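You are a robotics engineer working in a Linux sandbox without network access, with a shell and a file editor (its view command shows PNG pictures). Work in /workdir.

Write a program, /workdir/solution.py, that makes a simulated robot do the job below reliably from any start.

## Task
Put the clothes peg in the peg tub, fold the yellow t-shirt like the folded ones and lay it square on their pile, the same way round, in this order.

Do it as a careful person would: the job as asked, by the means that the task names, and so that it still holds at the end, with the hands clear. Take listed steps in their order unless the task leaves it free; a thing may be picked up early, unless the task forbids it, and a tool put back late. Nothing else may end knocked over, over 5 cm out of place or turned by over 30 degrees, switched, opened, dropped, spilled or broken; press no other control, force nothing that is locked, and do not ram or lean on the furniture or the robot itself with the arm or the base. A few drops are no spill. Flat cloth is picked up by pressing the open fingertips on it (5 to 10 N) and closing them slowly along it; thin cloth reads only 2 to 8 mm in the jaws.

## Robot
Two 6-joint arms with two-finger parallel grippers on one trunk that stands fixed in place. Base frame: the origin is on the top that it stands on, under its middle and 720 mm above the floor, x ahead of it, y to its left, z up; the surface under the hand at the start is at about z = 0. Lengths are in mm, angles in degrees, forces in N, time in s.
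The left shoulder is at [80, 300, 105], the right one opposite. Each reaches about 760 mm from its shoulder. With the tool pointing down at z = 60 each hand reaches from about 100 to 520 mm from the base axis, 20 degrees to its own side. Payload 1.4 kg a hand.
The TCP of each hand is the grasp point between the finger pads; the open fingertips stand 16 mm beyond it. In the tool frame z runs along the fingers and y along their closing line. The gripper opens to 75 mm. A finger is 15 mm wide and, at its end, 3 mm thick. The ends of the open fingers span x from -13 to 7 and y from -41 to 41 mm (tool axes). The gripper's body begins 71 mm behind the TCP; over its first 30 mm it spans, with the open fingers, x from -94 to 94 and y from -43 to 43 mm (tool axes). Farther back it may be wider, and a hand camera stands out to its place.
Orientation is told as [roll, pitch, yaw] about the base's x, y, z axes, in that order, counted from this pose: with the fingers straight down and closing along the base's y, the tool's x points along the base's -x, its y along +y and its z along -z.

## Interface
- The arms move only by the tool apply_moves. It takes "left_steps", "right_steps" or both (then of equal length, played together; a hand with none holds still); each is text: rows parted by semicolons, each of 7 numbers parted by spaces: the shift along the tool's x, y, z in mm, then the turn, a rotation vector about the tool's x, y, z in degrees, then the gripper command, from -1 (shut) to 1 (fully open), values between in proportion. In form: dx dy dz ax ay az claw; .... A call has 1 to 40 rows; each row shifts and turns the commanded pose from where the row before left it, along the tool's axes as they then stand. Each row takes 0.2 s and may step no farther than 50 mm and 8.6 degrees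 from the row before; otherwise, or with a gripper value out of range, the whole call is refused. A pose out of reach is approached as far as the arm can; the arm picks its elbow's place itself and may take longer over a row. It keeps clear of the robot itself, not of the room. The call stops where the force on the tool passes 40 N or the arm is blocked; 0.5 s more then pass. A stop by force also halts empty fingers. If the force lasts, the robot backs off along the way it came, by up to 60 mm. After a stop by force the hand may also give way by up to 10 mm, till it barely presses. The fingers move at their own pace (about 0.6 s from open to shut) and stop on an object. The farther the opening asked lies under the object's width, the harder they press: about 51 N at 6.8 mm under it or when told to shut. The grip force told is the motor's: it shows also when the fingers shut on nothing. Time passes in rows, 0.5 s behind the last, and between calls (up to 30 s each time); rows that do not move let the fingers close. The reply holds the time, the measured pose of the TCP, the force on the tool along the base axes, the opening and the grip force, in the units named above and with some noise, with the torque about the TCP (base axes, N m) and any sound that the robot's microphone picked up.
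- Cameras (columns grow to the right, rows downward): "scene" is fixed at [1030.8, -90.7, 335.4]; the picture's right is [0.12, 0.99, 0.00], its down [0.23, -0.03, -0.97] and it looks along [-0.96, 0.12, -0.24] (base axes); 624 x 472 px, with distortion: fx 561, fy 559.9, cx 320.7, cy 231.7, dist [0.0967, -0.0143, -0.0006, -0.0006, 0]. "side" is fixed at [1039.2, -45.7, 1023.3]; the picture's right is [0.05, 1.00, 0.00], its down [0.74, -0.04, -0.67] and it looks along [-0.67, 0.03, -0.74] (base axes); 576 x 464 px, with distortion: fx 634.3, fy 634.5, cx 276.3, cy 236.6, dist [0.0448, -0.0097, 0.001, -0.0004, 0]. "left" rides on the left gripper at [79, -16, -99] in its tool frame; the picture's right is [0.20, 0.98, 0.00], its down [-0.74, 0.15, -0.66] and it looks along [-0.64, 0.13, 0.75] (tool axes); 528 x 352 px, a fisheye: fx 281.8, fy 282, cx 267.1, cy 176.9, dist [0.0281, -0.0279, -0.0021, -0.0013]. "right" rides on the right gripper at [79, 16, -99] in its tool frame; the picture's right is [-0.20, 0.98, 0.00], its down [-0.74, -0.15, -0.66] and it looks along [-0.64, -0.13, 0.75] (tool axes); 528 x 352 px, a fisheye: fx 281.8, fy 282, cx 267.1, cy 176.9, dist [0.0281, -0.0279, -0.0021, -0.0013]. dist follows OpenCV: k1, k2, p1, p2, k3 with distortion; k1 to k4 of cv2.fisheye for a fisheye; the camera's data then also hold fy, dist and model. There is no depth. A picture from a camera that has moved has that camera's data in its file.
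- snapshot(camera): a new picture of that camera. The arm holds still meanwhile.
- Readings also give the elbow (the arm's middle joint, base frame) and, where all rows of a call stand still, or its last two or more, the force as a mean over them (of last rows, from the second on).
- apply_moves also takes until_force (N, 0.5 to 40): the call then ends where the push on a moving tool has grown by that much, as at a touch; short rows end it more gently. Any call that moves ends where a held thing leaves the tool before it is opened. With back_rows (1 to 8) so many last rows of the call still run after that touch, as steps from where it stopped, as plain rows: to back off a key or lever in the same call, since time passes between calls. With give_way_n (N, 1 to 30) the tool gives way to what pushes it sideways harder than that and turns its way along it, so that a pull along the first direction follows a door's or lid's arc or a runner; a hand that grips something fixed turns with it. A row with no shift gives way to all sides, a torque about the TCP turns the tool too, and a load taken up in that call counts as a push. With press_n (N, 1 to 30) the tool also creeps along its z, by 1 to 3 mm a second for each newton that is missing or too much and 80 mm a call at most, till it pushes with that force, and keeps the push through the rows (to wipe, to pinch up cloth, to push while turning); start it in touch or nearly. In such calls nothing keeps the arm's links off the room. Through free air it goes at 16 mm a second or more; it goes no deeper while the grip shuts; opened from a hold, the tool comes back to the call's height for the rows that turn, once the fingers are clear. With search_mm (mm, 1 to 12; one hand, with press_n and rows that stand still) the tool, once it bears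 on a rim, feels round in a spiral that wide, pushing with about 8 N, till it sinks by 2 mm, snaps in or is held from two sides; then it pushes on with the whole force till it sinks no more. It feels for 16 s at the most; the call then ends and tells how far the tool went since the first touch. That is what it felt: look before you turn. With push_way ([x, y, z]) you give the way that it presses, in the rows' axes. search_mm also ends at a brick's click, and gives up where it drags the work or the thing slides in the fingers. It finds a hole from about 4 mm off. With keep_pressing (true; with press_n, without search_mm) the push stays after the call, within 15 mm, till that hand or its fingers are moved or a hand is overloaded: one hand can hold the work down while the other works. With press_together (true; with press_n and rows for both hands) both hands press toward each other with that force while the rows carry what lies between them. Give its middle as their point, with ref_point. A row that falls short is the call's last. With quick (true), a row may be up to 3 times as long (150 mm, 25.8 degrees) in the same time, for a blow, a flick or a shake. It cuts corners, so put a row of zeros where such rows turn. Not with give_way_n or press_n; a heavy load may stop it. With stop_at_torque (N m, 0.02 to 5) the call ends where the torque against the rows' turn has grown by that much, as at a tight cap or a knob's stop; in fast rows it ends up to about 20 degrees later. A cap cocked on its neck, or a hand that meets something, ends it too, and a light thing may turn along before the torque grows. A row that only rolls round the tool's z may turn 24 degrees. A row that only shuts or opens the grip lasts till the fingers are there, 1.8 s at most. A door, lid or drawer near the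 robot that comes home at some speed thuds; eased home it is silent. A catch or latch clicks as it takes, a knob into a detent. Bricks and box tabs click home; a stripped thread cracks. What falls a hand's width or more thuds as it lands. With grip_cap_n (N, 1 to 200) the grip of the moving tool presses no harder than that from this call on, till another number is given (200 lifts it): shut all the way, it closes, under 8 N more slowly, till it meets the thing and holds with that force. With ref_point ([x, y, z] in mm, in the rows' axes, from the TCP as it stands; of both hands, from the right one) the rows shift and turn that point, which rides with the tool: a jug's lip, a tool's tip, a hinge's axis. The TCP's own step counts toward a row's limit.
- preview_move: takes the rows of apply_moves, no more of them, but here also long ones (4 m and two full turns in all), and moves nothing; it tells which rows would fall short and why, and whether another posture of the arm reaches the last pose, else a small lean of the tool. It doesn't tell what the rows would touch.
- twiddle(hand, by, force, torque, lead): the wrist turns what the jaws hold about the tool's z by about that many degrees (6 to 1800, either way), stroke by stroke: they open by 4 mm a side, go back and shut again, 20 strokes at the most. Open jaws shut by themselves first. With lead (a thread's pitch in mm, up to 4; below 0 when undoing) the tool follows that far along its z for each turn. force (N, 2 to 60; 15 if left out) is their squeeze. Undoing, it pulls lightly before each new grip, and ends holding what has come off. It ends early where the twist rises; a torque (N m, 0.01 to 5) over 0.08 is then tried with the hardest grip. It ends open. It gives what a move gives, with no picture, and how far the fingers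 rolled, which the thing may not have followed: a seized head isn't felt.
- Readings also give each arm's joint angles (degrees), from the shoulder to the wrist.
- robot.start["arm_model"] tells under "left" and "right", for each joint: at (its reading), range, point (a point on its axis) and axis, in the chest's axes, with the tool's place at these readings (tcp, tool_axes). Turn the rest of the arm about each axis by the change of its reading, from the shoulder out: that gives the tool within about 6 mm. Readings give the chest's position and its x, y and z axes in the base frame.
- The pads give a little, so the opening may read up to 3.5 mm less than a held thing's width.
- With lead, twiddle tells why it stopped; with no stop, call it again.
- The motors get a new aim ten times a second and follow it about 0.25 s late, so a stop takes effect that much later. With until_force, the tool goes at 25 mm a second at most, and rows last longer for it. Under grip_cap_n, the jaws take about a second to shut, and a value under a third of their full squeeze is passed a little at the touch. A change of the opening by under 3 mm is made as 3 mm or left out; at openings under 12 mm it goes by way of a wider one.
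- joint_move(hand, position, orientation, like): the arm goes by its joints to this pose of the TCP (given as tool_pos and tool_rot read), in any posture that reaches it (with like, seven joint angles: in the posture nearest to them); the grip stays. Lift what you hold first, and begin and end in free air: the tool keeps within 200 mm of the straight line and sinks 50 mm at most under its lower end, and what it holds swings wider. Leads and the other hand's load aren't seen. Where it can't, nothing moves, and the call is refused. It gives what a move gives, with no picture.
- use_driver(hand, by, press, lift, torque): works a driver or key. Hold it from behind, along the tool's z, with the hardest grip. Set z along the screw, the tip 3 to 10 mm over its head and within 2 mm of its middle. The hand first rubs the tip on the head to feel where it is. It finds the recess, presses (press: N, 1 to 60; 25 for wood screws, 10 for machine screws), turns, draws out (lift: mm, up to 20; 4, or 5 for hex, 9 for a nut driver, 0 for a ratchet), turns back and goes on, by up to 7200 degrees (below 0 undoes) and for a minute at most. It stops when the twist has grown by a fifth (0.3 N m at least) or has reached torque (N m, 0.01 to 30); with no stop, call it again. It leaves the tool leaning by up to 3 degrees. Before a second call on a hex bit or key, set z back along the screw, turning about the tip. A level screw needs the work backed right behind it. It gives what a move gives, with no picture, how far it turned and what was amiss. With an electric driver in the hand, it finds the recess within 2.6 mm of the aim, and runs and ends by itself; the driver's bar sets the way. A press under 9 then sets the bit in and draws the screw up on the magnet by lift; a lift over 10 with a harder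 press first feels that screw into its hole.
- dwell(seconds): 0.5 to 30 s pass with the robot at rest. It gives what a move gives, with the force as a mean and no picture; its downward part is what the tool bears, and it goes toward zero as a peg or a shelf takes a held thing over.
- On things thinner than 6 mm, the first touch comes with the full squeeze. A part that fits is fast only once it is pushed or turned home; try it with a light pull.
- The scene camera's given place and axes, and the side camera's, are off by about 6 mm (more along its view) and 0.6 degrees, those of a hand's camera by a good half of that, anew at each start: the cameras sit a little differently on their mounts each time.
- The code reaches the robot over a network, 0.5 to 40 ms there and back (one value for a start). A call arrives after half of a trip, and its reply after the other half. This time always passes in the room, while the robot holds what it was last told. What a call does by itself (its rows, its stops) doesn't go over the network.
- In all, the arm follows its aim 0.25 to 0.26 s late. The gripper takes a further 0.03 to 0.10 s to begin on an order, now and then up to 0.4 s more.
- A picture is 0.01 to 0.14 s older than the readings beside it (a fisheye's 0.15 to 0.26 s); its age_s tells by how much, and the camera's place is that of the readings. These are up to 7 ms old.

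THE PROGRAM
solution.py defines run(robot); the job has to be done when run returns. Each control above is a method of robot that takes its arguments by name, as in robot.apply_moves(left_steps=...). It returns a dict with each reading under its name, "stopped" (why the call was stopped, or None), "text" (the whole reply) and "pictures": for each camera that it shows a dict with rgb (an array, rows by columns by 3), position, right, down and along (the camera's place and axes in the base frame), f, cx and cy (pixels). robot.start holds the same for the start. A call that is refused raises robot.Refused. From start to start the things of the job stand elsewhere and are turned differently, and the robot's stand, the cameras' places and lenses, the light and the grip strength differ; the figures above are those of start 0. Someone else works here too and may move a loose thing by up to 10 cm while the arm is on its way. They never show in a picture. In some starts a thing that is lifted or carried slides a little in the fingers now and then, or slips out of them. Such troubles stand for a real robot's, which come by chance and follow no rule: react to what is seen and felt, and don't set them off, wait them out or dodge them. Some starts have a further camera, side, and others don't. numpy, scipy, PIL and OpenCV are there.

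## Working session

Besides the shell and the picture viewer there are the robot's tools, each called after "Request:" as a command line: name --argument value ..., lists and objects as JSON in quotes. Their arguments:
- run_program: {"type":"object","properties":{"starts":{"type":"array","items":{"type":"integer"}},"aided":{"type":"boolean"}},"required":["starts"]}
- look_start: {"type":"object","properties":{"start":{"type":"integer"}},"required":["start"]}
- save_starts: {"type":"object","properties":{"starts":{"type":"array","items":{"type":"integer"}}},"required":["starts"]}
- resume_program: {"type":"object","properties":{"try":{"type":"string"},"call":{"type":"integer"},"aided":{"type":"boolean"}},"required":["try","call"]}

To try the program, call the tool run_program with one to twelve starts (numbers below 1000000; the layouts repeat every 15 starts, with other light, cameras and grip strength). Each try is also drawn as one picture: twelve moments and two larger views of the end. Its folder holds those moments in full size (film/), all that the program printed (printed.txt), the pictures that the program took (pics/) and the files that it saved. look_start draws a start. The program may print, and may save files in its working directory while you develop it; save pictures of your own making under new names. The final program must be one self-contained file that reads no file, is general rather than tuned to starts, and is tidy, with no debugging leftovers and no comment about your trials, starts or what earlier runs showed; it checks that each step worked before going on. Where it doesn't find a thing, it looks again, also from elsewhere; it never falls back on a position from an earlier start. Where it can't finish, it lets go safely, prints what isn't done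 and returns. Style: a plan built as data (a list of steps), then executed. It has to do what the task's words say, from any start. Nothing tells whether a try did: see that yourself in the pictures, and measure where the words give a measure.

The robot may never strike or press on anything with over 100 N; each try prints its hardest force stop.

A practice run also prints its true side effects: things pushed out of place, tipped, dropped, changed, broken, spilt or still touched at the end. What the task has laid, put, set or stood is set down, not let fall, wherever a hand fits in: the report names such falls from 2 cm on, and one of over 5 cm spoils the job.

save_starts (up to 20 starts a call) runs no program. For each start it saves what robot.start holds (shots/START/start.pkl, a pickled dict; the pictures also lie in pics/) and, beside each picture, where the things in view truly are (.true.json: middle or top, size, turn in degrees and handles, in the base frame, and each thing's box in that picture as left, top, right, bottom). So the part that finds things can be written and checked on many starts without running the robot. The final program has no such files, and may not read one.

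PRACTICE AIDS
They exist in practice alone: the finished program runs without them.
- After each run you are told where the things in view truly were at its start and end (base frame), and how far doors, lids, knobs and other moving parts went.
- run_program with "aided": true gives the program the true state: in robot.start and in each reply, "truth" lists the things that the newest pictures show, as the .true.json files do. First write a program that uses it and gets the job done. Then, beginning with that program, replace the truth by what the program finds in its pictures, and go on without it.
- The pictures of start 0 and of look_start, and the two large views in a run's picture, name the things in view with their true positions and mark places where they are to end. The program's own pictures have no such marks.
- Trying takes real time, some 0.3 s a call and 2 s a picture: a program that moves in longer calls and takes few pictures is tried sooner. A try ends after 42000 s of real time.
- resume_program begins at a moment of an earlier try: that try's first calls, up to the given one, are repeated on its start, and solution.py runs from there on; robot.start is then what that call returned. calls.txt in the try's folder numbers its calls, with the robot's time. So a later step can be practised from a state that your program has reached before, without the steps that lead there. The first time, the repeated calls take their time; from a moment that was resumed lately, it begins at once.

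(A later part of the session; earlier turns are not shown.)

```bash
cd /workdir; cat dev/src/g_spread.py dev/src/h_fold.py dev/src/e_shirt.py
```

```text
# ---------------------------------------------------------------- spreading the shirt

HELD_AT = 25.0  # from the hem to where a nip at its corner holds
COLUMN = 146.0  # how far the fingertips keep from the axis of their arm's column
CREASE, HEM_CREASE = 100.0, 114.0  # from the middle line to where the sleeves and the hem's corners are folded in


def front(job, y=0.0):
    """The x of the table's front edge."""
    return np.interp(y, *job.table.corners()[1:3].T[::-1])


def table_end(job, frame, across=0.0):
    """How far along a frame the table reaches."""
    x, y = frame.point(0, across)
    return (front(job, y) - x) / unit(frame.heading)[0]


def pile_edge(job):
    """The y at which the pile begins."""
    return job.pile.corners()[:, 1].min()


def other(hand):
    return HANDS[1 - HANDS.index(hand)]


def cramped(job, xy):
    """By how much the tub, the pile and the table's edge leave too little room for a nip at some points."""
    return np.maximum(45 - job.clearance(xy), 0) + np.maximum(xy[:, 0] + 25 - front(job, xy[:, 1]), 0)


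def corner_nip(job, hand, cloth, corner, depth=38.0):
    corner = cloth.rim[(np.linalg.norm(cloth.rim - corner, axis=1) + 10 * cramped(job, cloth.rim)).argmin()]
    inward = bearing(cloth.around(corner, 55) - corner)
    return Nip(corner, inward, handy(job, hand, corner, inward + 90, 180), depth)


def take_up(job, **nips):
    """Nips the shirt and lifts it a little."""
    hands, stances = job.hands, job.nip(**nips)
    job.go(**{hand: [hands.aloft(hand, hands.tip(hand), 120, stances[hand][0])] for hand in nips}, holding=nips, **BRISK)


def fetch_corner(job, hand, cloth, corner):
    """One hand draws a corner to where the other one reaches it."""
    hands, goal = job.hands, np.array([min(390, front(job) - 70), job.middle / 2 - SIDE[hand] * 60])
    take_up(job, **{hand: corner_nip(job, hand, cloth, corner)})
    path = (goal + [-30, SIDE[hand] * 110], 170), (goal, 20)
    job.go(**{hand: [hands.aloft(hand, xy, z, hands.heading(hand)) for xy, z in path]}, holding=[hand], **BRISK)
    job.let_go([hand], away=(0, -20), opening=45)
    cloth = job.cloth()
    tips = cloth.tips()
    return cloth, tips[np.linalg.norm(tips - goal, axis=1).argmin()]


def take_far_end(job, holder):
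    """One hand draws the shirt out into a band; the other one takes the band's end."""
    hands, side, taker = job.hands, SIDE[holder], other(holder)
    x, first = min(310, front(job) - 140), min(job.middle / 4 - side * 130, pile_edge(job) - 110)
    last = min(290, pile_edge(job)) if side > 0 else first - 390
    path = (first + side * 70, 380), (first, 590), (first + side * 80, 520), (last, 600 - 0.9 * abs(last - first))
    job.go(**{holder: [hands.aloft(holder, (x, y), z, -side * 30) for y, z in path]}, holding=[holder], **BRISK)
    pictures = []
    for y in first + side * np.array([50, 220]):
        pictures.append(job.view(taker, np.array([x, y, 0]), 380, (0, -side * 50)))
        if patches(coloured(pictures, YELLOW, 3.0, job.pile)[0], 15000):
            break
    band = Cloth(pictures, job.table, job.pile)
    take_up(job, **{taker: corner_nip(job, taker, band, band.outermost(-side * 115), 30)})


def level_pair(job, frame, along, z, span, turned=0.0):
    """Waypoints for both hands abreast; a hand that passes its arm's column keeps clear of it."""
    pair = []
    for hand, side in SIDE.items():
        ahead, beside = frame.local(job.hands.arms[hand].base) - [along, 0]
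        out = min(span / 2, side * beside - np.sqrt(COLUMN ** 2 - ahead ** 2)) if abs(ahead) < COLUMN else span / 2
        pair.append(job.hands.aloft(hand, frame.point(along, side * out), z, frame.heading - side * turned))
    return pair


def stretch(job, frame, along, z, turned, step, give):
    """Draws the hands apart till the cloth holds them back; gives the span at which it is just taut."""
    hands = job.hands
    span = min(norm(hands.tip("left") - hands.tip("right")), 440)
    job.go_both([level_pair(job, frame, 330, 320, span - 20, turned), level_pair(job, frame, along, z, span - 10, turned)],
                holding=HANDS, **BRISK)
    for span in np.r_[span + step:640:step]:
        job.go_both([level_pair(job, frame, along, z, span, turned)], holding=HANDS, touching=True, speed=150)
        got = norm(hands.tip("left") - hands.tip("right"))
        if span - got > give:
            break
    return got - give / 3


def brink(job, frame):
    """How far along a frame the shirt hangs clear of the table."""
    return min(500, table_end(job, frame) + 20)


def draw_on(job, frame, span, length, end, far, turns, dragged):
    """Hangs the shirt beyond the table's front edge and draws it on, till the hands are at `end` along the frame.

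    Its lower end, `length` under the hands, is dragged some way and comes to lie at `far`."""
    start = brink(job, frame)
    out = start + 0.6 * span / 2 * abs(unit(frame.heading)[1])
    alongs = np.linspace(start - 100, end, 7)
    path = [(start, length + 55), (out, out + length - far - dragged),
            *zip(alongs, np.maximum(alongs + length - far - (dragged - 25) * np.linspace(0.8, 0, 7), 14)), (end, 14)]
    job.go_both([level_pair(job, frame, along, z, span, np.interp(along, [end + 85, start], turns[::-1])) for along, z in path],
                holding=HANDS, quick=True, speed=220)


def ends_frame(job):
    """The line on which a shirt that is held by two ends clears the pile."""
    return Box(np.array([HEM_X, min(25, pile_edge(job) - 305)]), 0.0, np.zeros(2))


def span_of_ends(job):
    return stretch(job, ends_frame(job), 295, 420, 0, 30, 26)


def lay_by_ends(job, span, holder):
    """Lays down the shirt that hangs by two ends; if these lie too close together, `holder` takes another one first."""
    frame, base = ends_frame(job), job.hands.arms["left"].base
    if span < 460:
        job.go(**{holder: [Way(opening=OPEN), Way(), Way(joints=ASIDE)]}, **FAST)
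        take_far_end(job, other(holder))
        span = span_of_ends(job)
    beside_base = min(abs(base[1] - span / 2 - side * frame.middle[1]) for side in (1, -1))
    end = max(base[0] - HEM_X + np.sqrt(max(185 ** 2 - beside_base ** 2, 0)), 15)
    draw_on(job, frame, span, 370, end, table_end(job, frame) - 30, (0, 0), 50)
    job.let_go(away=(-5, 5), opening=36)
    return "ends"


def lay_from_heap(job, cloth, holder):
    """One hand takes the corner farthest to the right, and the other one the end that then trails."""
    corner = cloth.outermost(-90, 1)
    if job.hands.arms[holder].radius(corner) > 540:
        cloth, corner = fetch_corner(job, other(holder), cloth, corner)
    job.go(**{other(holder): [Way(joints=ASIDE)]}, **FAST)
    take_up(job, **{holder: corner_nip(job, holder, cloth, corner)})
    take_far_end(job, holder)
    return lay_by_ends(job, span_of_ends(job), holder)


def lay_by_corners(job, cloth, corners):
    """Takes the shirt by two corners; their span tells whether they are the hem's."""
    corners = sorted(corners, key=lambda xy: -xy[1])
    take_up(job, **{hand: corner_nip(job, hand, cloth, corner, 34) for hand, corner in zip(HANDS, corners)})
    span = span_of_ends(job)
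    return lay_by_hem(job, HELD_AT) if 285 < span < 365 else lay_by_ends(job, span, "left")


def take_hem(job, cloth, hem):
    """Takes the hem's corners; where the table is too short, the sides above them, so that the hem turns up."""
    held_at = min(LENGTH + 8 - table_end(job, job.bed, 54), 90)
    if held_at < HELD_AT + 10:
        held_at = HELD_AT
        nips = {hand: corner_nip(job, hand, cloth, hem.point(0, -side * hem.size[1] / 2), 34) for hand, side in SIDE.items()}
    else:
        nips = {hand: Nip(cloth.crossing(hem.point(held_at, 0), hem.heading - side * 90), hem.heading + side * 90,
                          wrap(hem.heading + 180), 36) for hand, side in SIDE.items()}
    take_up(job, **nips)
    return held_at


def lay_by_hem(job, held_at):
    """Lays down the shirt that hangs by its hem, with the collar away from the robot, and folds the corners in."""
    hands, length = job.hands, LENGTH + 10 - held_at
    span = stretch(job, job.bed, brink(job, job.bed), length + 50, 95, 15, 15)
    draw_on(job, job.bed, span, length, 15, 15 + length, (95, 150), 110)
    job.shirt = replace(job.bed, middle=(hands.tip("left") + hands.tip("right"))[:2] / 2 - held_at * unit(job.bed.heading))
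    for hand in HANDS:
        turn_in_corner(job, hand, held_at, span / 2)
    return "hem"


def turn_in_corner(job, hand, along, out):
    """A hand takes the corner that it holds over the crease, slantwise, so as not to pull at the sleeve."""
    frame, radius, side = job.shirt, out - HEM_CREASE, SIDE[hand]

    def at(angle, z, beyond=0.0, **more):
        share = angle / 180
        xy = frame.point(along + 18 * share, side * (HEM_CREASE + radius * unit(angle)[0] - beyond))
        tool = swung(swung(tool_axes(-side * (150 + 25 * share)), -side * 90, 25 * share), 180, 15 * share)
        return Way(at_height(xy, z), turn_z(frame.heading) @ tool, **more)

    job.go(**{hand: [at(45, 12 + 0.55 * radius), at(90, 12 + 0.85 * radius), at(135, 16 + 0.55 * radius), at(180, 22)]},
           holding=[hand], speed=150)
    job.go(**{hand: [at(180, 20, opening=24), at(180, 24, 8), at(180, 85, 5), way((240, side * 190), 190, -side * 120)]}, **BRISK)


def follow(job, cloth):
    """Brings the shirt's frame up to date by its neck; tells whether that shows where it should."""
    frame, collar, misfit = cloth.collar(job.shirt)
    found = misfit < 5 and abs(collar - LENGTH) < 28 and abs(frame.heading - job.bed.heading) < 7
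    if found:
        job.shirt = replace(frame, middle=frame.point(collar - LENGTH, 0))
    return found


def lies_spread(job, cloth):
    """Whether the shirt lies with its back up, at its full length and width, and with both shoulders out."""
    if cloth.face < 0 or not follow(job, cloth):
        return False
    frame = job.shirt
    return all(side * frame.local(cloth.crossing(frame.point(LENGTH - down, 0), frame.heading + side * 90))[1] > 135
               for down in (70, 140, 210) for side in (1, -1))


def loose_corner(cloth, keeper):
    """Of the corners that a lay by two ends has left lying beyond them, the one farthest from the keeper's end."""
    ends = np.array([cloth.outermost(toward, 1) for toward in (-100, 100)])
    tips = [tip for tip in cloth.tips() if tip[0] > ends[:, 0].mean() + 55 and np.linalg.norm(ends - tip, axis=1).min() > 90]
    return max(tips, key=lambda tip: tip @ unit(-SIDE[keeper] * 70), default=None)


def next_lay(job, cloth, laid, keeper):
    """Takes the shirt up in the way that suits how it lies, and lays it down; tells by what it was held."""
    hem, corner = cloth.hem(), loose_corner(cloth, keeper)
    if hem:
        return lay_by_hem(job, take_hem(job, cloth, hem))
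    if laid == "hem" and cloth.face > 0:
        return lay_by_corners(job, cloth, [cloth.outermost(toward, 1) for toward in (70, -70)])
    if laid == "ends" and corner is not None:
        return lay_by_corners(job, cloth, [corner, cloth.outermost(SIDE[keeper] * 100, 1)])
    return lay_from_heap(job, cloth, "left" if laid == "hem" else "right")


def spread_shirt(job):
    """A lay by two ends frees the hem; a lay by the hem spreads the rest."""
    laid = None
    for attempt in range(12):
        cloth = job.cloth()
        if laid == "hem" and lies_spread(job, cloth):
            return
        try:
            laid = next_lay(job, cloth, laid, "left" if attempt % 3 == 0 else "right")
        except Trouble as trouble:
            print(f"The t-shirt is taken up anew: {trouble}.")
            laid = None
            job.recover()
    raise Trouble("the t-shirt doesn't lie spread out")


# ---------------------------------------------------------------- folding

HALF = 240.0  # the length of the folded shirt


def look_at_shirt(job):
    cloth = job.cloth(z=7)
    follow(job, cloth)
    return cloth, job.shirt


def fold_inward(job, hand, nip, shift):
    """Takes an edge over the crease and a little way along the shirt, and wipes it off the fingers."""
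    frame, side = job.shirt, SIDE[hand]
    heading, tilt = job.nip(**{hand: nip})[hand]
    along, out = frame.local(job.hands.tip(hand))
    radius, mirrored = max(side * out - CREASE, 12), 2 * frame.heading - heading

    def at(angle, z, arch=0.0, beyond=0.0, **more):
        share = angle / 180
        xy = frame.point(along + shift * (1 - unit(angle)[0]) / 2, side * (CREASE + radius * unit(angle)[0]))
        tool = tool_axes(heading + (mirrored - heading) * share, tilt, side * 22 * share)
        z += arch * radius + 9 * share + dip(tool, 8)
        return Way(at_height(xy + beyond * unit(mirrored - side * 90), z), tool, **more)

    job.go(**{hand: [at(45, 8, 0.55), at(90, 8, 0.8), at(135, 8, 0.55), at(180, 12)]}, holding=[hand], quick=True, speed=160)
    job.go(**{hand: [at(180, 7), at(180, 7, 0, 4, opening=14), at(180, 9, 0, 40), at(180, 70, 0, 56)]}, fine=True, speed=150)


def fold_side(job, hand, cloth):
    """Folds in a sleeve, or else what sticks out farthest on its side."""
    frame, side = job.shirt, SIDE[hand]
    along, out = (frame.local(cloth.rim) * [1, side]).T
    widest = out[along > 270].max(initial=0)
    if widest < HALF_WIDTH:
        edge = cloth.rim[(out - cramped(job, cloth.rim)).argmax()]
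        return fold_inward(job, hand, Nip(edge, frame.heading - side * 90, frame.heading, 22, 5), 0)
    short = np.maximum(widest - max(0.37 * (widest - HALF_WIDTH), 6) - out, 0)
    edge = cloth.rim[(np.abs(along - 315) + 8 * short + 20 * cramped(job, cloth.rim)).argmin()]
    inward = frame.heading - side * np.clip(-side * wrap(bearing(cloth.around(edge, 60) - edge) - frame.heading), 60, 125)
    return fold_inward(job, hand, Nip(edge, inward, inward + side * 90), min(8, LENGTH - 140 - frame.local(edge)[0]))


def fold_sides(job):
    """Folds both sides in, till nothing sticks out beyond the creases."""
    for _ in range(6):
        cloth, frame = look_at_shirt(job)
        along, across = frame.local(cloth.rim).T
        if cloth.face < 0 or along.min() > 110 or along.max() < LENGTH - 45:
            raise Trouble("the t-shirt no longer lies at its full length")
        wide = [hand for hand, side in SIDE.items() if (side * across).max() > CREASE + 24]
        if not wide:
            return
        try:
            fold_side(job, wide[0], cloth)
        except Trouble as trouble:
            print(f"A side is folded anew: {trouble}.")
            job.recover()
    raise Trouble("the t-shirt's sides aren't folded in")


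def fold_in_half(job):
    """Both hands draw the shirt out by its shoulders, and take them over to the hem."""
    hands, (cloth, frame) = job.hands, look_at_shirt(job)
    foot = frame.local(cloth.crossing(frame.point(HALF, 0), frame.heading + 180))[0]
    lower = np.interp(foot, [5, 45], [HALF + 4, HALF - 19])  # from the hem to the crease, less where the hem is turned up

    def shoulder(side):
        along = min(LENGTH - 30, table_end(job, frame, side * CREASE) - 25)
        edge = cloth.crossing(frame.point(along, 0), frame.heading + side * 90)
        return Nip(edge, frame.heading - side * 122, frame.heading - side * 32, 36, 9)

    job.nip(**{hand: shoulder(side) for hand, side in SIDE.items()})
    tips = np.array([frame.local(hands.tip(hand)) for hand in HANDS])
    held_at, half = tips[:, 0].mean(), max(np.ptp(tips[:, 1]) / 2 + 6, 72)
    within_reach = [along for along in np.r_[held_at:700:2.0]
                    if all(hands.arms[hand].radius(frame.point(along, side * half)) < 610 for hand, side in SIDE.items())]
    drawn = min(275 - frame.point(lower / 2, 0)[0], max(within_reach, default=held_at) - held_at)
    crease, radius = lower + drawn, held_at - lower

    def pair(angle, z, lean, roll, tilt=0.0, wider=0.0, beyond=0.0):
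        left = 1 - angle / 180
        along = crease + radius * unit(angle)[0] + 6 * (1 - left) - beyond
        return tuple(way(frame.point(along + (tip[0] - held_at) * unit(angle)[0], tips[:, 1].mean() * left + side * (half + wider)),
                         z, frame.heading, tilt, -side * lean, side * roll) for tip, side in zip(tips, (1, -1)))

    arc = [pair(angle, 18 + share * radius, *turned) for angle, share, *turned in (
        (50, 0.62, 42, 62, 25), (95, 0.85, 42, 95, 15), (130, 0.62, 40, 122, 5), (160, 0.26, 38, 143))]
    job.go_both([pair(0, 30, 15, 32, 18, beyond=drawn - 15), pair(8, 40, 22, 34, 32)], holding=HANDS, speed=150)
    job.go_both([*arc, pair(180, 24, 36, 152)], holding=HANDS, quick=True, speed=170)
    job.go_both([(Way(opening=22),) * 2, pair(180, 32, 34, 150, 0, 22), pair(180, 75, 30, 140, 0, 40),
                 pair(180, 150, 15, 110, 10, 60, -40)], quick=True, speed=200)
    job.pack = replace(frame, middle=frame.point(crease - HALF / 2, 0))


# ---------------------------------------------------------------- seeing the shirt

LENGTH, HALF_WIDTH = 483.0, 174.0
BADGE = np.array([22.0, -6.0])  # where the round print lies on a folded shirt
# Where a sleeve is taken hold of: along the shirt from its hem, and out from its middle line.
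SLEEVE = np.array([[250, 180], [290, 215], [330, 228], [370, 228]], float)
# The top edge: out from the middle line, and how far it there lies under the collar's tips.
NECK = np.array([[0, 24, 40, 54, 66, 120], [10, 8, 4, 0, 9, 32]])


def silhouettes(pictures, table, pile, z):
    """The large yellow patches on the table beside the pile, and where the pictures show no yellow."""
    shown, bare = coloured(pictures, YELLOW, z, beside=pile)
    near = np.abs(table.local(GRID)[..., 1]) < table.size[1] / 2
    return patches(cv2.morphologyEx(np.uint8(shown & near), cv2.MORPH_OPEN, disc(3)), 8000), bare


def find_badge(cloth, blue):
    """The middle of the round print on a shirt's front, if it shows."""
    prints = patches(cv2.morphologyEx(np.uint8(cloth & blue), cv2.MORPH_CLOSE, disc(6)), 1200)
    return GRID[prints[0]].mean(0) if prints else None


class Cloth:
    """The shirt's silhouette on the table."""

    def __init__(self, pictures, table, pile, z=3.0):
        found, bare = silhouettes(pictures, table, pile, z)
        if not found:
            raise Trouble("the t-shirt isn't to be seen")
        self.mask = found[0]
        self.badge = find_badge(self.mask, bare)
        self.face = 1 if self.badge is None else -1  # 1 where the back is up
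        self.depth = ndimage.gaussian_filter(
            CELL * (ndimage.distance_transform_edt(self.mask) - ndimage.distance_transform_edt(~self.mask)), 1.0)
        cells = max(cv2.findContours(np.uint8(self.mask), cv2.RETR_EXTERNAL, cv2.CHAIN_APPROX_NONE)[0], key=len)[:, 0, ::-1]
        self.rim = cells * CELL + CORNER

    def around(self, xy, radius):
        """The middle of the cloth within a radius."""
        points = GRID[self.mask]
        return points[np.linalg.norm(points - xy, axis=1) < radius].mean(0)

    def outermost(self, toward, slack=12.0):
        """The corner, or the middle of the edge, that lies farthest toward a bearing."""
        reach = self.rim @ unit(toward)
        near = np.linalg.norm(self.rim - self.rim[reach.argmax()], axis=1) < 110
        chosen = self.rim[near & (reach > reach.max() - slack)]
        return chosen[np.abs((chosen - chosen.mean(0)) @ unit(toward + 90)).argmin()]

    def tips(self):
        """The points where the silhouette sticks out."""
        filling = sample(ndimage.gaussian_filter(np.float32(self.mask), 22 / CELL), self.rim)
        return self.rim[(filling == ndimage.minimum_filter1d(filling, 31, mode="wrap")) & (filling < 0.4)]

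    def crossing(self, start, toward, reach=400):
        """Where a line from a point on the cloth leaves it."""
        line = start + np.r_[0:reach:1.0][:, None] * unit(toward)
        return line[np.argmax(np.r_[sample(self.depth, line)[:-1] < 0, True])]

    def rectangle(self, heading):
        """The rectangle that most of the rim follows."""
        rough = Box.round(self.rim).facing(heading)
        fit = optimize.least_squares(lambda p: Box(p[:2], p[2], p[3:]).outside(self.rim),
                                     np.r_[rough.middle, rough.heading, rough.size], loss="soft_l1", f_scale=4).x
        return Box(fit[:2], fit[2], fit[3:])

    def hem(self):
        """A straight edge as long as the hem, with square corners: a frame at its middle, headed into the cloth."""
        found = []
        for first, second in permutations(self.tips(), 2):
            width = norm(second - first)
            hem = Box((first + second) / 2, wrap(bearing(second - first) - 90), np.array([0, width]))
            edge = np.r_[hem.point(0, np.linspace(-0.5, 0.5, 12) * width), hem.point(np.r_[20:90:15], width / 2),
                         hem.point(np.r_[20:90:15], -width / 2)]
            off = np.abs(sample(self.depth, edge)).mean()
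            if 280 < width < 385 and off < 14 and sample(self.depth, hem.point(50, 0)) > 25 and unit(hem.heading)[0] < -0.7:
                found.append((off, hem))
        return min(found, key=lambda item: item[0])[1] if found else None

    def collar(self, frame):
        """Turns a frame at the hem toward the neck; gives it, how far off the collar is, and the neck's misfit."""
        found = [(frame, 0.0, np.inf)]
        for heading in frame.heading + np.r_[-12:12.1:0.25]:
            turned = replace(frame, heading=heading)
            along, across = turned.local(self.rim).T
            near = (along > 300) & (np.abs(across) < 85)
            if near.sum() > 60:
                tops = along[near] + np.interp(np.abs(across[near]), *NECK)
                slope = np.clip(np.polyfit(across[near], tops, 1)[0], -0.08, 0.08)
                found.append((turned, tops.mean(), np.std(tops - slope * across[near])))
        return min(found, key=lambda item: item[2])
```

```bash
cd /workdir; cat dev/src/b_hands.py; cat dev/harness.py dev/x1.py dev/dbg.py dev/sub.py
```

```text
@dataclass
class Way:
    """A waypoint: where the fingertips and the tool's axes truly are to be, or else joint readings."""
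    tip: object = None
    tool: object = None
    opening: float = None
    joints: object = None
    press: float = 0.0  # N, downward
    rows: int = 1


def way(xy, z, heading, tilt=0.0, lean=0.0, roll=0.0, **more):
    return Way(at_height(xy, z), tool_axes(heading, tilt, lean, roll), **more)


def width(opening):
    """The opening to command: a narrow one shuts the jaws."""
    return min(opening, OPEN) if opening >= SHUT else 0.0


def split_rows(rows, parts):
    """The same motion, with each row cut into so many equal parts."""
    return np.array([np.r_[Rotation.from_rotvec(-row[3:] * k / n, degrees=True).apply(row[:3]), row[3:]] / n
                     for row, n in zip(rows, parts) for k in range(n)])


class Hands:
    """Moves both hands through waypoints and takes pictures with their cameras."""

    def __init__(self, robot):
        self.robot = robot
        self.reading = dict(robot.start)
        chest = np.array(robot.start["chest position"])
        self.arms = {h: Arm(robot.start["arm_model"][h], chest) for h in HANDS}
        self.command = {h: self.read(h) for h in HANDS}
        self.settled = {h: 1 for h in HANDS}
        self.mounts = {h: self.mount(h, Picture(robot.start["pictures"][h])) for h in HANDS}
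        self.lag = {h: np.zeros(6) for h in HANDS}
        self.aperture = {h: OPEN for h in HANDS}

    def read(self, hand):
        angles = Rotation.from_euler("xyz", self.reading[hand + "_tool_rot"], degrees=True)
        return np.array(self.reading[hand + "_tool_pos"], float), angles.as_matrix() @ DOWN

    def mount(self, hand, picture):
        """The camera's place and axes in the tool frame."""
        tcp, tool = self.read(hand)
        return (picture.position - tcp) @ tool, picture.axes @ tool

    def joints(self, hand):
        return np.array(self.reading[hand + "_joint angles"])[self.arms[hand].used]

    def pose(self, hand):
        return self.arms[hand].true_pose(*self.read(hand))

    def tip(self, hand):
        tcp, tool = self.pose(hand)
        return tcp + tool @ TIP

    def heading(self, hand):
        """The heading of the closing line, counted from the arm's azimuth so as not to wrap."""
        tcp, tool = self.pose(hand)
        azimuth = self.arms[hand].azimuth(tcp)
        return azimuth + wrap(bearing(tool[:, 1]) - 90 - azimuth)

    def opening(self, hand):
        return self.reading[hand + "_opening"]

    def shifted(self, hand, shift, **more):
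        """A waypoint beside the hand's present place."""
        return Way(self.tip(hand) + shift, self.pose(hand)[1], **more)

    def aloft(self, hand, xy, z, heading, **more):
        """A waypoint with the fingers swung outward as far as suits the height."""
        swing = np.interp(z, [40, 220, 400, 480, 600], [0, 28, 62, 80, 95])
        return Way(at_height(xy, z), swung(tool_axes(heading), self.arms[hand].azimuth(xy), swing), **more)

    def target(self, hand, way, fine):
        """The pose to command for a waypoint."""
        arm = self.arms[hand]
        if way.joints is not None:
            return arm.forward(way.joints)[:2]
        tip, tool = way.tip, way.tool
        tcp, leaned = arm.within_reach(tip - tool @ TIP, tool)
        tcp, tool = arm.read_pose(tcp + (tool - leaned) @ TIP, leaned)
        extra = self.lag[hand] * fine
        if way.press:
            joints = arm.inverse(tcp, tool)[0]
            give = arm.yielding(joints, tip, [0, 0, -way.press])
            extra = extra + np.r_[give[:3] + np.cross(give[3:], tcp - tip), give[3:]]
        return arm.within_reach(tcp + extra[:3], Rotation.from_rotvec(extra[3:]).as_matrix() @ tool)

    def stretch(self, hand, start, end, way, count):
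        """The rows that lead from one pose to the next."""
        arm = self.arms[hand]
        first, last = arm.inverse(*start)[0], arm.inverse(*end)[0]
        poses = [arm.blend(start, end, share) if way.joints is None else arm.forward(first + (last - first) * share)
                 for share in np.arange(1, count) / count]
        poses = [start, *poses, end]
        return np.array([np.r_[a[1].T @ (b[0] - a[0]), np.degrees(rotation_vector(a[1].T @ b[1]))]
                         for a, b in zip(poses, poses[1:])])

    def move(self, ways, speed=230.0, rest=0, fine=False, touching=False, **options):
        """Plays the waypoints of one or both hands together; tells whether they got through.

        With `fine` the hands also make up for the lag that their last free move left."""
        for _ in range(4):
            rows, marks = self.rows(ways, speed, fine, options.get("quick"))
            for hand in ways:
                rows[hand] += [[0.0] * 6 + [self.aperture[hand]]] * rest
            ended = self.play(rows, options)
            for hand in ways:
                self.take_stock(hand, ended is None, fine or touching, touching)
            if ended is None:
                return True
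            done = int(np.searchsorted(marks, ended, "right"))
            if self.reading["stopped"] or done == len(marks):
                return not self.reading["stopped"]
            ways = {hand: listed[done:] for hand, listed in ways.items()}
        return False

    def rows(self, ways, speed, fine, quick):
        """Each hand's rows for the waypoints, and the number of the row that ends each waypoint."""
        limits = (148.0, 25.5) if quick else (49.5, 8.5)
        rows, counts = {h: [] for h in ways}, []
        for together in zip(*ways.values()):
            ends, count = {}, max(way.rows for way in together)
            for hand, way in zip(ways, together):
                ends[hand] = self.command[hand]
                self.arms[hand].opening = width(max(self.aperture[hand], way.opening or 0))
                if way.tip is not None or way.joints is not None:
                    ends[hand] = self.target(hand, way, fine)
                count = max(count, int(np.ceil(norm(ends[hand][0] - self.command[hand][0]) / (speed * 0.2))))
            for _ in range(3):
                steps = {h: self.stretch(h, self.command[h], ends[h], way, count) for h, way in zip(ways, together)}
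                excess = np.max([np.linalg.norm(s.reshape(-1, 2, 3), axis=2) / limits for s in steps.values()], (0, 2))
                if excess.max() <= 1:
                    break
                count = max(count + 1, int(np.ceil(excess.sum())))
            steps = {h: split_rows(s, np.maximum(np.int32(np.ceil(excess)), 1)) for h, s in steps.items()}
            count = max(map(len, steps.values()))
            counts.append(count)
            for hand, way in zip(ways, together):
                before = self.aperture[hand]
                self.aperture[hand] = before if way.opening is None else way.opening
                openings = np.linspace(before, self.aperture[hand], count + 1)[1:]
                rows[hand] += np.c_[steps[hand], openings if way.rows > 1 else [openings[-1]] * count].tolist()
                self.command[hand], self.arms[hand].opening = ends[hand], OPEN
        return rows, np.cumsum(counts)

    def play(self, rows, options):
        """Sends the rows; gives the number of the row that ended them early, if one did."""
        for first in range(0, max(map(len, rows.values())), 40):
            steps = {hand + "_steps": "; ".join(
                " ".join(f"{v:.3f}" for v in [*row[:6], 2 * width(row[6]) / OPEN - 1])
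                for row in listed[first:first + 40]) for hand, listed in rows.items()}
            self.reading = self.robot.apply_moves(**steps, **options)
            short = re.search(r"out of reach.*?rows? (\d+)", self.reading["text"])
            if short or self.reading["stopped"]:
                return first + (int(short[1]) if short else 0)
        return None

    def take_stock(self, hand, through, biased, touching):
        """Keeps track of the commanded pose, which the robot doesn't tell, and of the hand's lag behind it."""
        tcp, tool = self.read(hand)
        if not through:
            self.command[hand], self.settled[hand], self.lag[hand] = (tcp, tool), 1, np.zeros(6)
            return
        command_tcp, command_tool = self.command[hand]
        lag = np.r_[command_tcp - tcp, rotation_vector(command_tool @ tool.T)]
        if not biased:
            self.settled[hand] += 1
            drift = lag / self.settled[hand]
            self.command[hand] = command_tcp - drift[:3], Rotation.from_rotvec(-drift[3:]).as_matrix() @ command_tool
            lag = lag - drift
        if not touching:
            self.lag[hand] = lag

    def vantage(self, hand, spot, height, table, offset, opening):
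        """Joint readings that put the camera over a spot, with the spot clear of the fingers in its picture."""
        arm, (position, axes) = self.arms[hand], self.mounts[hand]
        eye = at_height(spot[:2] + np.asarray(offset), spot[2] + height)
        gaze = (spot - eye) / norm(spot - eye)
        aim = [0, -0.3, 1] if opening > 50 else [-0.55, -0.25, 1]
        tool = Rotation.align_vectors([gaze], [aim @ axes])[0]
        tools = (Rotation.from_rotvec(np.radians(np.r_[0:360:6])[:, None] * gaze) * tool).as_matrix()
        tcps = eye - tools @ position
        joints, margin = arm.inverse(tcps, tools)
        wrists = tcps - tools @ arm.hand
        to_wall = np.min([table.size[1] / 2 - table.local(points)[:, 1] for points in (tcps, wrists)], 0)
        cost = np.abs(joints - self.joints(hand)).max(1) + 50 * np.maximum(MARGIN + 5 - margin, 0) + 5 * np.maximum(150 - to_wall, 0)
        best = cost.argmin()
        return arm.inverse(*arm.within_reach(tcps[best], tools[best]))[0]

    def picture(self, hand):
        """A picture of a hand's camera, with the camera where it truly is."""
        picture = Picture(self.robot.snapshot(camera=hand)["pictures"][hand])
        picture.joints, picture.hand = self.joints(hand), hand
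        picture.correct(self.arms[hand].error(picture.joints, picture.position, camera=True))
        picture.free = clear_of_fingers(picture, *self.pose(hand), self.opening(hand))
        return picture


def clear_of_fingers(picture, tcp, tool, opening):
    """The pixels that the camera's own gripper doesn't hide."""
    finger = np.array([[8, 0, 16], [-13, 0, 16], [8, 4, 16], [-13, 4, 16], [9, 22, -66], [-30, -4, -58], [-30, 22, -66]])
    parts = [(finger + [0, opening / 2, 0]) * [1, side, 1] for side in (1, -1)]
    hidden = np.zeros(picture.rgb.shape[:2], np.uint8)
    for part in parts:
        pixels = picture.project(tcp + part @ tool.T)
        cv2.fillConvexPoly(hidden, cv2.convexHull(np.int32(pixels[pixels[:, 0] > -50])), 1)
    height, width = hidden.shape
    hidden[int(0.83 * height):, int(0.15 * width):int(0.85 * width)] = 1
    return cv2.dilate(hidden, cv2.getStructuringElement(cv2.MORPH_ELLIPSE, (17, 17))) == 0

# ---- dev harness: steps with saved states
RESUME=None
def pack(v): return ('Box',v.__dict__) if isinstance(v,Box) else v
def unpack(v): return Box(**v[1]) if isinstance(v,tuple) and len(v)==2 and isinstance(v[0],str) and v[0]=='Box' else v
def save_state(job,name):
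    h=job.hands
    st=dict(start={k:v for k,v in h.robot.start.items() if k in('arm_model','chest position')},errors={k:a.errors for k,a in h.arms.items()},
            command=h.command,settled=h.settled,lag=h.lag,aperture=h.aperture,mounts=h.mounts,ncall=NCALL[0],things=dict(THINGS),
            attrs={k:pack(v) for k,v in job.__dict__.items() if k not in('hands','pics','pictures')})
    pickle.dump(st,open(f'state_{NCALL[0]:03d}_{name}.pkl','wb'))
def make_job(robot,cls):
    if RESUME is None: return cls(Spy(robot))
    import base64,zlib
    st=pickle.loads(zlib.decompress(base64.b64decode(RESUME))); THINGS.update(st['things']); NCALL[0]=st['ncall']
    spy=Spy(robot,{**st['start'],**robot.start,'pictures':{h:dict(rgb=0,position=[0]*3,right=[0]*3,down=[0]*3,along=[0]*3,f=1,cx=1,cy=1) for h in HANDS}})
    if 'left_tool_pos' not in spy.start: spy.start.update({k:v for k,v in robot.dwell(seconds=0.5).items() if k!='pictures'}); NCALL[0]+=1; note(spy.start)
    job=cls(spy); h=job.hands
    for k in HANDS: h.arms[k].errors=st['errors'][k]
    h.command,h.settled,h.lag,h.aperture,h.mounts=st['command'],st['settled'],st['lag'],st['aperture'],st['mounts']; job.__dict__.update({k:unpack(v) for k,v in st['attrs'].items()})
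    return job
def play(robot,steps):
    job=make_job(robot,Robot)
    try:
        for f in steps:
            say('==',f.__name__); f(job); save_state(job,f.__name__)
    except Exception:
        import traceback; say('FAILED',traceback.format_exc()[-700:])
    finally: dump(job)

SNAP=('draw_on_pile','take_off_pile')
BUDGET=5400; FORCED=[1]
def print(*a): say('P:',*[str(x)[:130] for x in a])
def late():
    if time.time()-T0>BUDGET: raise SystemError('enough')
_nl=next_lay
def next_lay(job,c,laid,k):
    h=c.hem(); say('fit',laid,'face',c.face,'hem',h and (I(h.middle),round(h.heading),round(h.size[1]))); late()
    save_state(job,'lay')
    return _nl(job,c,laid,k)
_fo=follow
def follow(job,c):
    f,l,m=c.collar(job.shirt); ok=_fo(job,c); o=job.shirt.local(c.rim); say(f'neck {f.heading-job.bed.heading:.1f}deg {l:.0f} sd{m:.1f}',int(ok),'w',I([o[:,1].min(),o[:,1].max()]),'foot',round(o[:,0].min())); return ok
def tbox(heading):
    t=THINGS['yellow t-shirt']; return Box.round(np.array(t['corners'])[:,:2]).facing(heading),t
_fp=find_pack
def find_pack(job):
    c,p=_fp(job); o=p.outside(c.rim)
    if sys._getframe(1).f_code.co_name=='check_pack':
        b,t=tbox(p.heading); say('pack',I(p.middle),round(p.heading),I(p.size),'out',I([o.min(),o.max()]),'badge',c.badge is not None and I(p.local(c.badge)),'true',I(b.size),'top',t['top_z'])
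    job.seen=p; return c,p
_bc=best_course
def best_course(job,pack):
    global course
    _c=course; L=[]
    def course(*a): r=_c(*a); L.append(a[2:]); return r
    r=_bc(job,pack); course=_c; say('bends',I(L[-1])); return r
def look(job):
    spot=at_height(job.pile.middle,job.pile.top)
    job.view('left',spot,430,opening=0); job.view('left',spot,150,(150,-200),opening=0)
    s=THINGS['folded yellow t-shirt2']; s0=THINGS['folded yellow t-shirt1']; f=Box(np.array(s['centre'][:2]),s['yaw']-90,np.array([244,215.])); b,t=tbox(f.heading)
    say('ONPILE',I(f.local(b.middle)),round(b.heading-f.heading),I(b.size),I(f.local(np.array(t['corners']))),'neck',I(f.local(np.array(t['neck']))),'top',t['top_z'],'slab',I(job.pile.local(f.middle)),round(f.heading-job.pile.heading))
    if FORCED[0]: FORCED[0]-=1; raise Trouble('forced')
PLAN[-1].action=look
_st=stretch
def stretch(job,*a):
    s=_st(job,*a); say('span',round(s)); return s
_at=attempt
def attempt(job,action):
    say('==',action.__name__); ok=_at(job,action); save_state(job,action.__name__); return ok
def whole(job):
    try: say(execute(job,PLAN))
    except SystemError: say('ENOUGH')
    say(execute(job,TIDY_UP))


import time, pickle, sys
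LOG=open('log.txt','w'); T0=time.time(); THINGS={}; NCALL=[0]; REC=[]; CL=[]
def say(*a): LOG.write(' '.join(map(str,a))+'\n'); LOG.flush()
def I(v): return str(np.round(np.array(v,float)).astype(int).tolist()).replace(' ','')
def note(r):
    for t in r.get('truth') or []:
        n=t['name']
        if n.startswith('folded'): n+=str(int(t['centre'][2]//21))
        THINGS[n]=t
class Spy:
    def __init__(s,robot,start=None): s.r=robot; s.start=start or robot.start; s.Refused=robot.Refused; note(robot.start)
    def __getattr__(s,n):
        def f(**k):
            r=getattr(s.r,n)(**k); NCALL[0]+=1; note(r); return r
        return f
_move=Hands.move
def move(self,ways,*a,**k):
    t=self.reading['clock']; ok=_move(self,ways,*a,**k); L=self.reading; s=THINGS.get('yellow t-shirt'); f=sys._getframe(1)
    while f.f_code.co_name in('go','go_both'): f=f.f_back
    def one(h):
        p,R=self.pose(h); y=R[:,1]; w=[w for w in ways[h] if w.tip is not None]
        return f"|{h[0]} {I(self.tip(h))}"+(f"e{I(self.tip(h)-w[-1].tip)}" if w else '')+f" h{self.heading(h):.0f} t{np.degrees(np.arccos(-R[2,2])):.0f} lv{np.degrees(np.arcsin(y[2])):.0f} F{I(L[h+'_ft_force'])} op{L[h+'_opening']}"
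    say(f"[{NCALL[0]} {time.time()-T0:.0f}s {L['clock']:.0f}+{L['clock']-t:.1f}] {f.f_code.co_name}",*[x[:170] for x in L['text'].split('\n') if not x.startswith(('stops so far','left_','right_','left joints','right joints','chest','clock'))],*[one(h) for h in ways],*(['T',I(np.array(s['own_corners']+[s['neck']]))] if s and f.f_code.co_name in('overlook','view','stretch') else []))
    if f.f_code.co_name.startswith(SNAP) and ok: snap(self)
    return ok
SNAP=()
Hands.move=move
_pic=Hands.picture
def picture(self,hand):
    p=_pic(self,hand); p.call=NCALL[0]; p.truth=dict(THINGS); REC.append(p); return p
Hands.picture=picture
def dump(job):
    pickle.dump(dict(pics=[p.__dict__ for p in REC],errors={h:job.hands.arms[h].errors for h in HANDS},boxes={k:v.__dict__ for k,v in job.__dict__.items() if isinstance(v,Box)}),open('rec.pkl','wb'))
def snap(hands):
    try: hands.robot.snapshot(camera='side')
    except Exception as e: hands.robot.snapshot(camera='scene')
def sub(f,a,b):
    f='/workdir/dev/src/'+f; s=open(f).read(); assert s.count(a)==1,(f,s.count(a),a); open(f,'w').write(s.replace(a,b))
def cut(f,start,end,b):
    f='/workdir/dev/src/'+f; s=open(f).read(); i=s.index(start); j=s.index(end,i+1) if end else len(s); open(f,'w').write(s[:i]+b+s[j:])
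```

```bash
cd /workdir; for s in 15 18 19 22 23 24 25 28; do echo "-- $s"; grep -E '^(PUSH|SEEN|P:|== back|FAILED)' runs/059_start$s/log.txt | head -9 | cut -c1-120; done; cat dev/t_push.py
```

```text
-- 15
SEEN [222,583] 9 true [220,579]9 [216,572]12 [222,584]11
PUSH [222,583] 9 -> [303,235] -15 sl 16 at [-24,165] tw 180 tilt -12 13 12
SEEN [268,275] -16 true [272,339]-14 [265,286]-15 [269,277]-16
PUSH [268,275] -16 -> [270,245] -16 sl 20 at [-41,138] tw 180 tilt 13 13 13
SEEN [268,270] -17 true [273,337]-14 [266,284]-15 [269,273]-16
PUSH [268,270] -17 -> [270,241] -17 sl 20 at [-41,138] tw 180 tilt 13 13 13
SEEN [268,267] -17 true [273,336]-14 [266,283]-15 [269,269]-18
PUSH [268,267] -17 -> [269,237] -17 sl 20 at [-41,138] tw 180 tilt 13 13 13
SEEN [270,262] -17 true [275,330]-14 [268,278]-16 [271,264]-18
-- 18
SEEN [201,532] -6 true [200,538]-7 [194,530]-4 [198,532]-5
PUSH [201,532] -6 -> [317,502] -6 sl -8 at [-147,17] tw -180 tilt 14 14 14
SEEN [311,515] -5 true [262,526]-4 [303,513]-3 [308,515]-4
PUSH [311,515] -5 -> [305,246] -13 sl 8 at [-12,145] tw 180 tilt 4 14 14
SEEN [293,270] -17 true [254,388]-20 [285,279]-17 [290,272]-18
== back
SEEN [294,311] -19 true [254,388]-20 [285,279]-17 [290,272]-18
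PUSH [294,311] -19 -> [258,547] 5 sl 16 at [46,-137] tw 180 tilt 12 14 14
P: Trouble: something is in the way of the left hand.
-- 19
SEEN [242,624] -31 true [246,622]-32 [238,619]-29 [244,624]-30
PUSH [242,624] -31 -> [190,539] -31 sl 0 at [0,144] tw 90 tilt -4 12 14
SEEN [200,538] -27 true [205,544]-27 [198,543]-25 [199,540]-26
PUSH [200,538] -27 -> [315,507] -3 sl 0 at [-147,-26] tw 180 tilt 14 14 14
SEEN [305,508] -8 true [304,523]-7 [299,516]-5 [302,508]-6
PUSH [305,508] -8 -> [306,238] -16 sl 12 at [-19,141] tw 180 tilt 6 14 13
SEEN [300,248] -15 true [299,261]-15 [295,260]-13 [298,248]-15
== back
SEEN [301,253] -15 true [299,261]-15 [295,260]-13 [298,248]-15
-- 22
SEEN [288,341] -26 true [287,339]-26 [280,337]-24 [285,341]-25
PUSH [288,341] -26 -> [255,241] -18 sl 4 at [-18,183] tw 180 tilt -24 14 14
SEEN [257,263] -17 true [256,266]-17 [250,264]-15 [255,262]-16
PUSH [257,263] -17 -> [259,233] -17 sl 20 at [-41,138] tw 180 tilt 13 13 13
SEEN [258,258] -18 true [257,260]-18 [251,258]-16 [256,257]-17
PUSH [258,258] -18 -> [258,243] -18 sl 16 at [-33,138] tw 180 tilt 13 13 13
SEEN [258,258] -18 true [257,260]-18 [251,258]-16 [256,256]-17
PUSH [258,258] -18 -> [257,243] -18 sl 16 at [-33,138] tw 180 tilt 13 13 13
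SEEN [258,257] -18 true [257,260]-18 [251,258]-16 [256,256]-17
-- 23
SEEN [261,557] -26 true [266,557]-26 [259,555]-23 [264,559]-25
PUSH [261,557] -26 -> [314,529] -6 sl -12 at [-146,-18] tw -180 tilt 14 14 13
SEEN [310,537] -10 true [305,553]-11 [307,541]-7 [311,540]-8
PUSH [310,537] -10 -> [301,238] -18 sl 12 at [-20,146] tw 180 tilt 0 14 13
SEEN [288,270] -17 true [291,356]-13 [284,277]-15 [289,270]-17
== back
SEEN [292,301] -15 true [291,356]-13 [284,277]-15 [289,270]-17
PUSH [292,301] -15 -> [278,556] -19 sl 20 at [38,-148] tw 0 tilt 17 32 31
SEEN [294,539] -29 true [306,557]-29 [284,532]-24 [294,540]-28
-- 24
SEEN [306,643] -18 true [302,647]-18 [295,644]-15 [301,643]-17
PUSH [306,643] -18 -> [275,548] -18 sl 0 at [0,165] tw 90 tilt -20 2 4
SEEN [283,556] -16 true [283,577]-16 [277,575]-14 [276,557]-15
PUSH [283,556] -16 -> [323,536] -4 sl -16 at [-147,0] tw -180 tilt 14 13 13
SEEN [311,549] -8 true [307,571]-7 [303,564]-5 [304,550]-6
PUSH [311,549] -8 -> [303,234] -12 sl 8 at [-14,152] tw 180 tilt -4 14 14
SEEN [296,238] -11 true [295,260]-10 [291,256]-8 [292,239]-10
== back
SEEN [296,240] -11 true [295,260]-10 [291,256]-8 [292,239]-10
-- 25
SEEN [181,630] -4 true [179,634]-4 [173,626]-2 [177,630]-3
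PUSH [181,630] -4 -> [174,530] -4 sl 0 at [0,153] tw 90 tilt -14 14 14
SEEN [179,552] 0 true [177,574]-1 [168,557]2 [175,553]0
PUSH [179,552] 0 -> [312,529] -4 sl -8 at [-156,21] tw -180 tilt 4 14 14
SEEN [299,536] -3 true [267,566]-1 [292,544]-2 [295,537]-3
PUSH [299,536] -3 -> [302,236] -11 sl 8 at [-12,144] tw 180 tilt 2 14 14
SEEN [287,266] -7 true [268,360]-15 [284,277]-8 [285,267]-9
== back
SEEN [288,301] -7 true [268,360]-15 [284,277]-8 [285,267]-9
-- 28
SEEN [348,593] 17 true [343,588]18 [341,583]20 [345,590]19
PUSH [348,593] 17 -> [377,497] 17 sl 0 at [0,141] tw 90 tilt -6 10 12
SEEN [377,509] 13 true [357,551]19 [368,508]19 [374,507]18
PUSH [377,509] 13 -> [307,237] -19 sl -12 at [38,145] tw -180 tilt -2 14 14
SEEN [307,237] -19 true [352,435]6 [315,259]-13 [316,236]-14
P: Trouble: the pile of folded t-shirts isn't to be seen.
== back
SEEN [307,237] -19 true [352,435]6 [315,259]-13 [316,236]-14
P: Trouble: the pile of folded t-shirts isn't to be seen.
exec(open('/workdir/dev/mock.py').read())
import time
def see_pile(job): pass
_pp=push_pile
def push_pile(job,w,p):
    a=job.pile; c=p.middle-a.middle
    tl=[round(np.degrees(np.arcsin(x.tool[:2,2]@c/norm(c)))) for x in w]
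    print('   push',I(a.middle),round(a.heading),'->',I(p.middle),round(p.heading),'slant',round(wrap(bearing(c)-(a.heading+p.heading)/2,90)),'at',I(a.local(w[0].tip)),'twist',round(wrap(bearing(w[0].tool[:,1])-90-bearing(c))/90)*90,'tilt',tl[0],tl[len(tl)//2],tl[-1]); _pp(job,w,p)
for i in map(int,sys.argv[1:]):
    job=mock(i); print('layout',i); wall={1:780,7:587,14:587}.get(i,828); r=job.table.corners()[0,1]; job.table.middle[1]=(wall+r)/2; job.table.size[1]=wall-r
    job.pack=replace(job.bed,middle=job.bed.point(220 if i!=14 else 150,0),size=np.array([230,220.])); synth(job,job.pack.corners())
    try: bring_pile(job); os.environ.get("LAY") and lay_on_pile(job); print("   back"); put_pile_back(job)
    except Trouble as t: print('TROUBLE',t)
```

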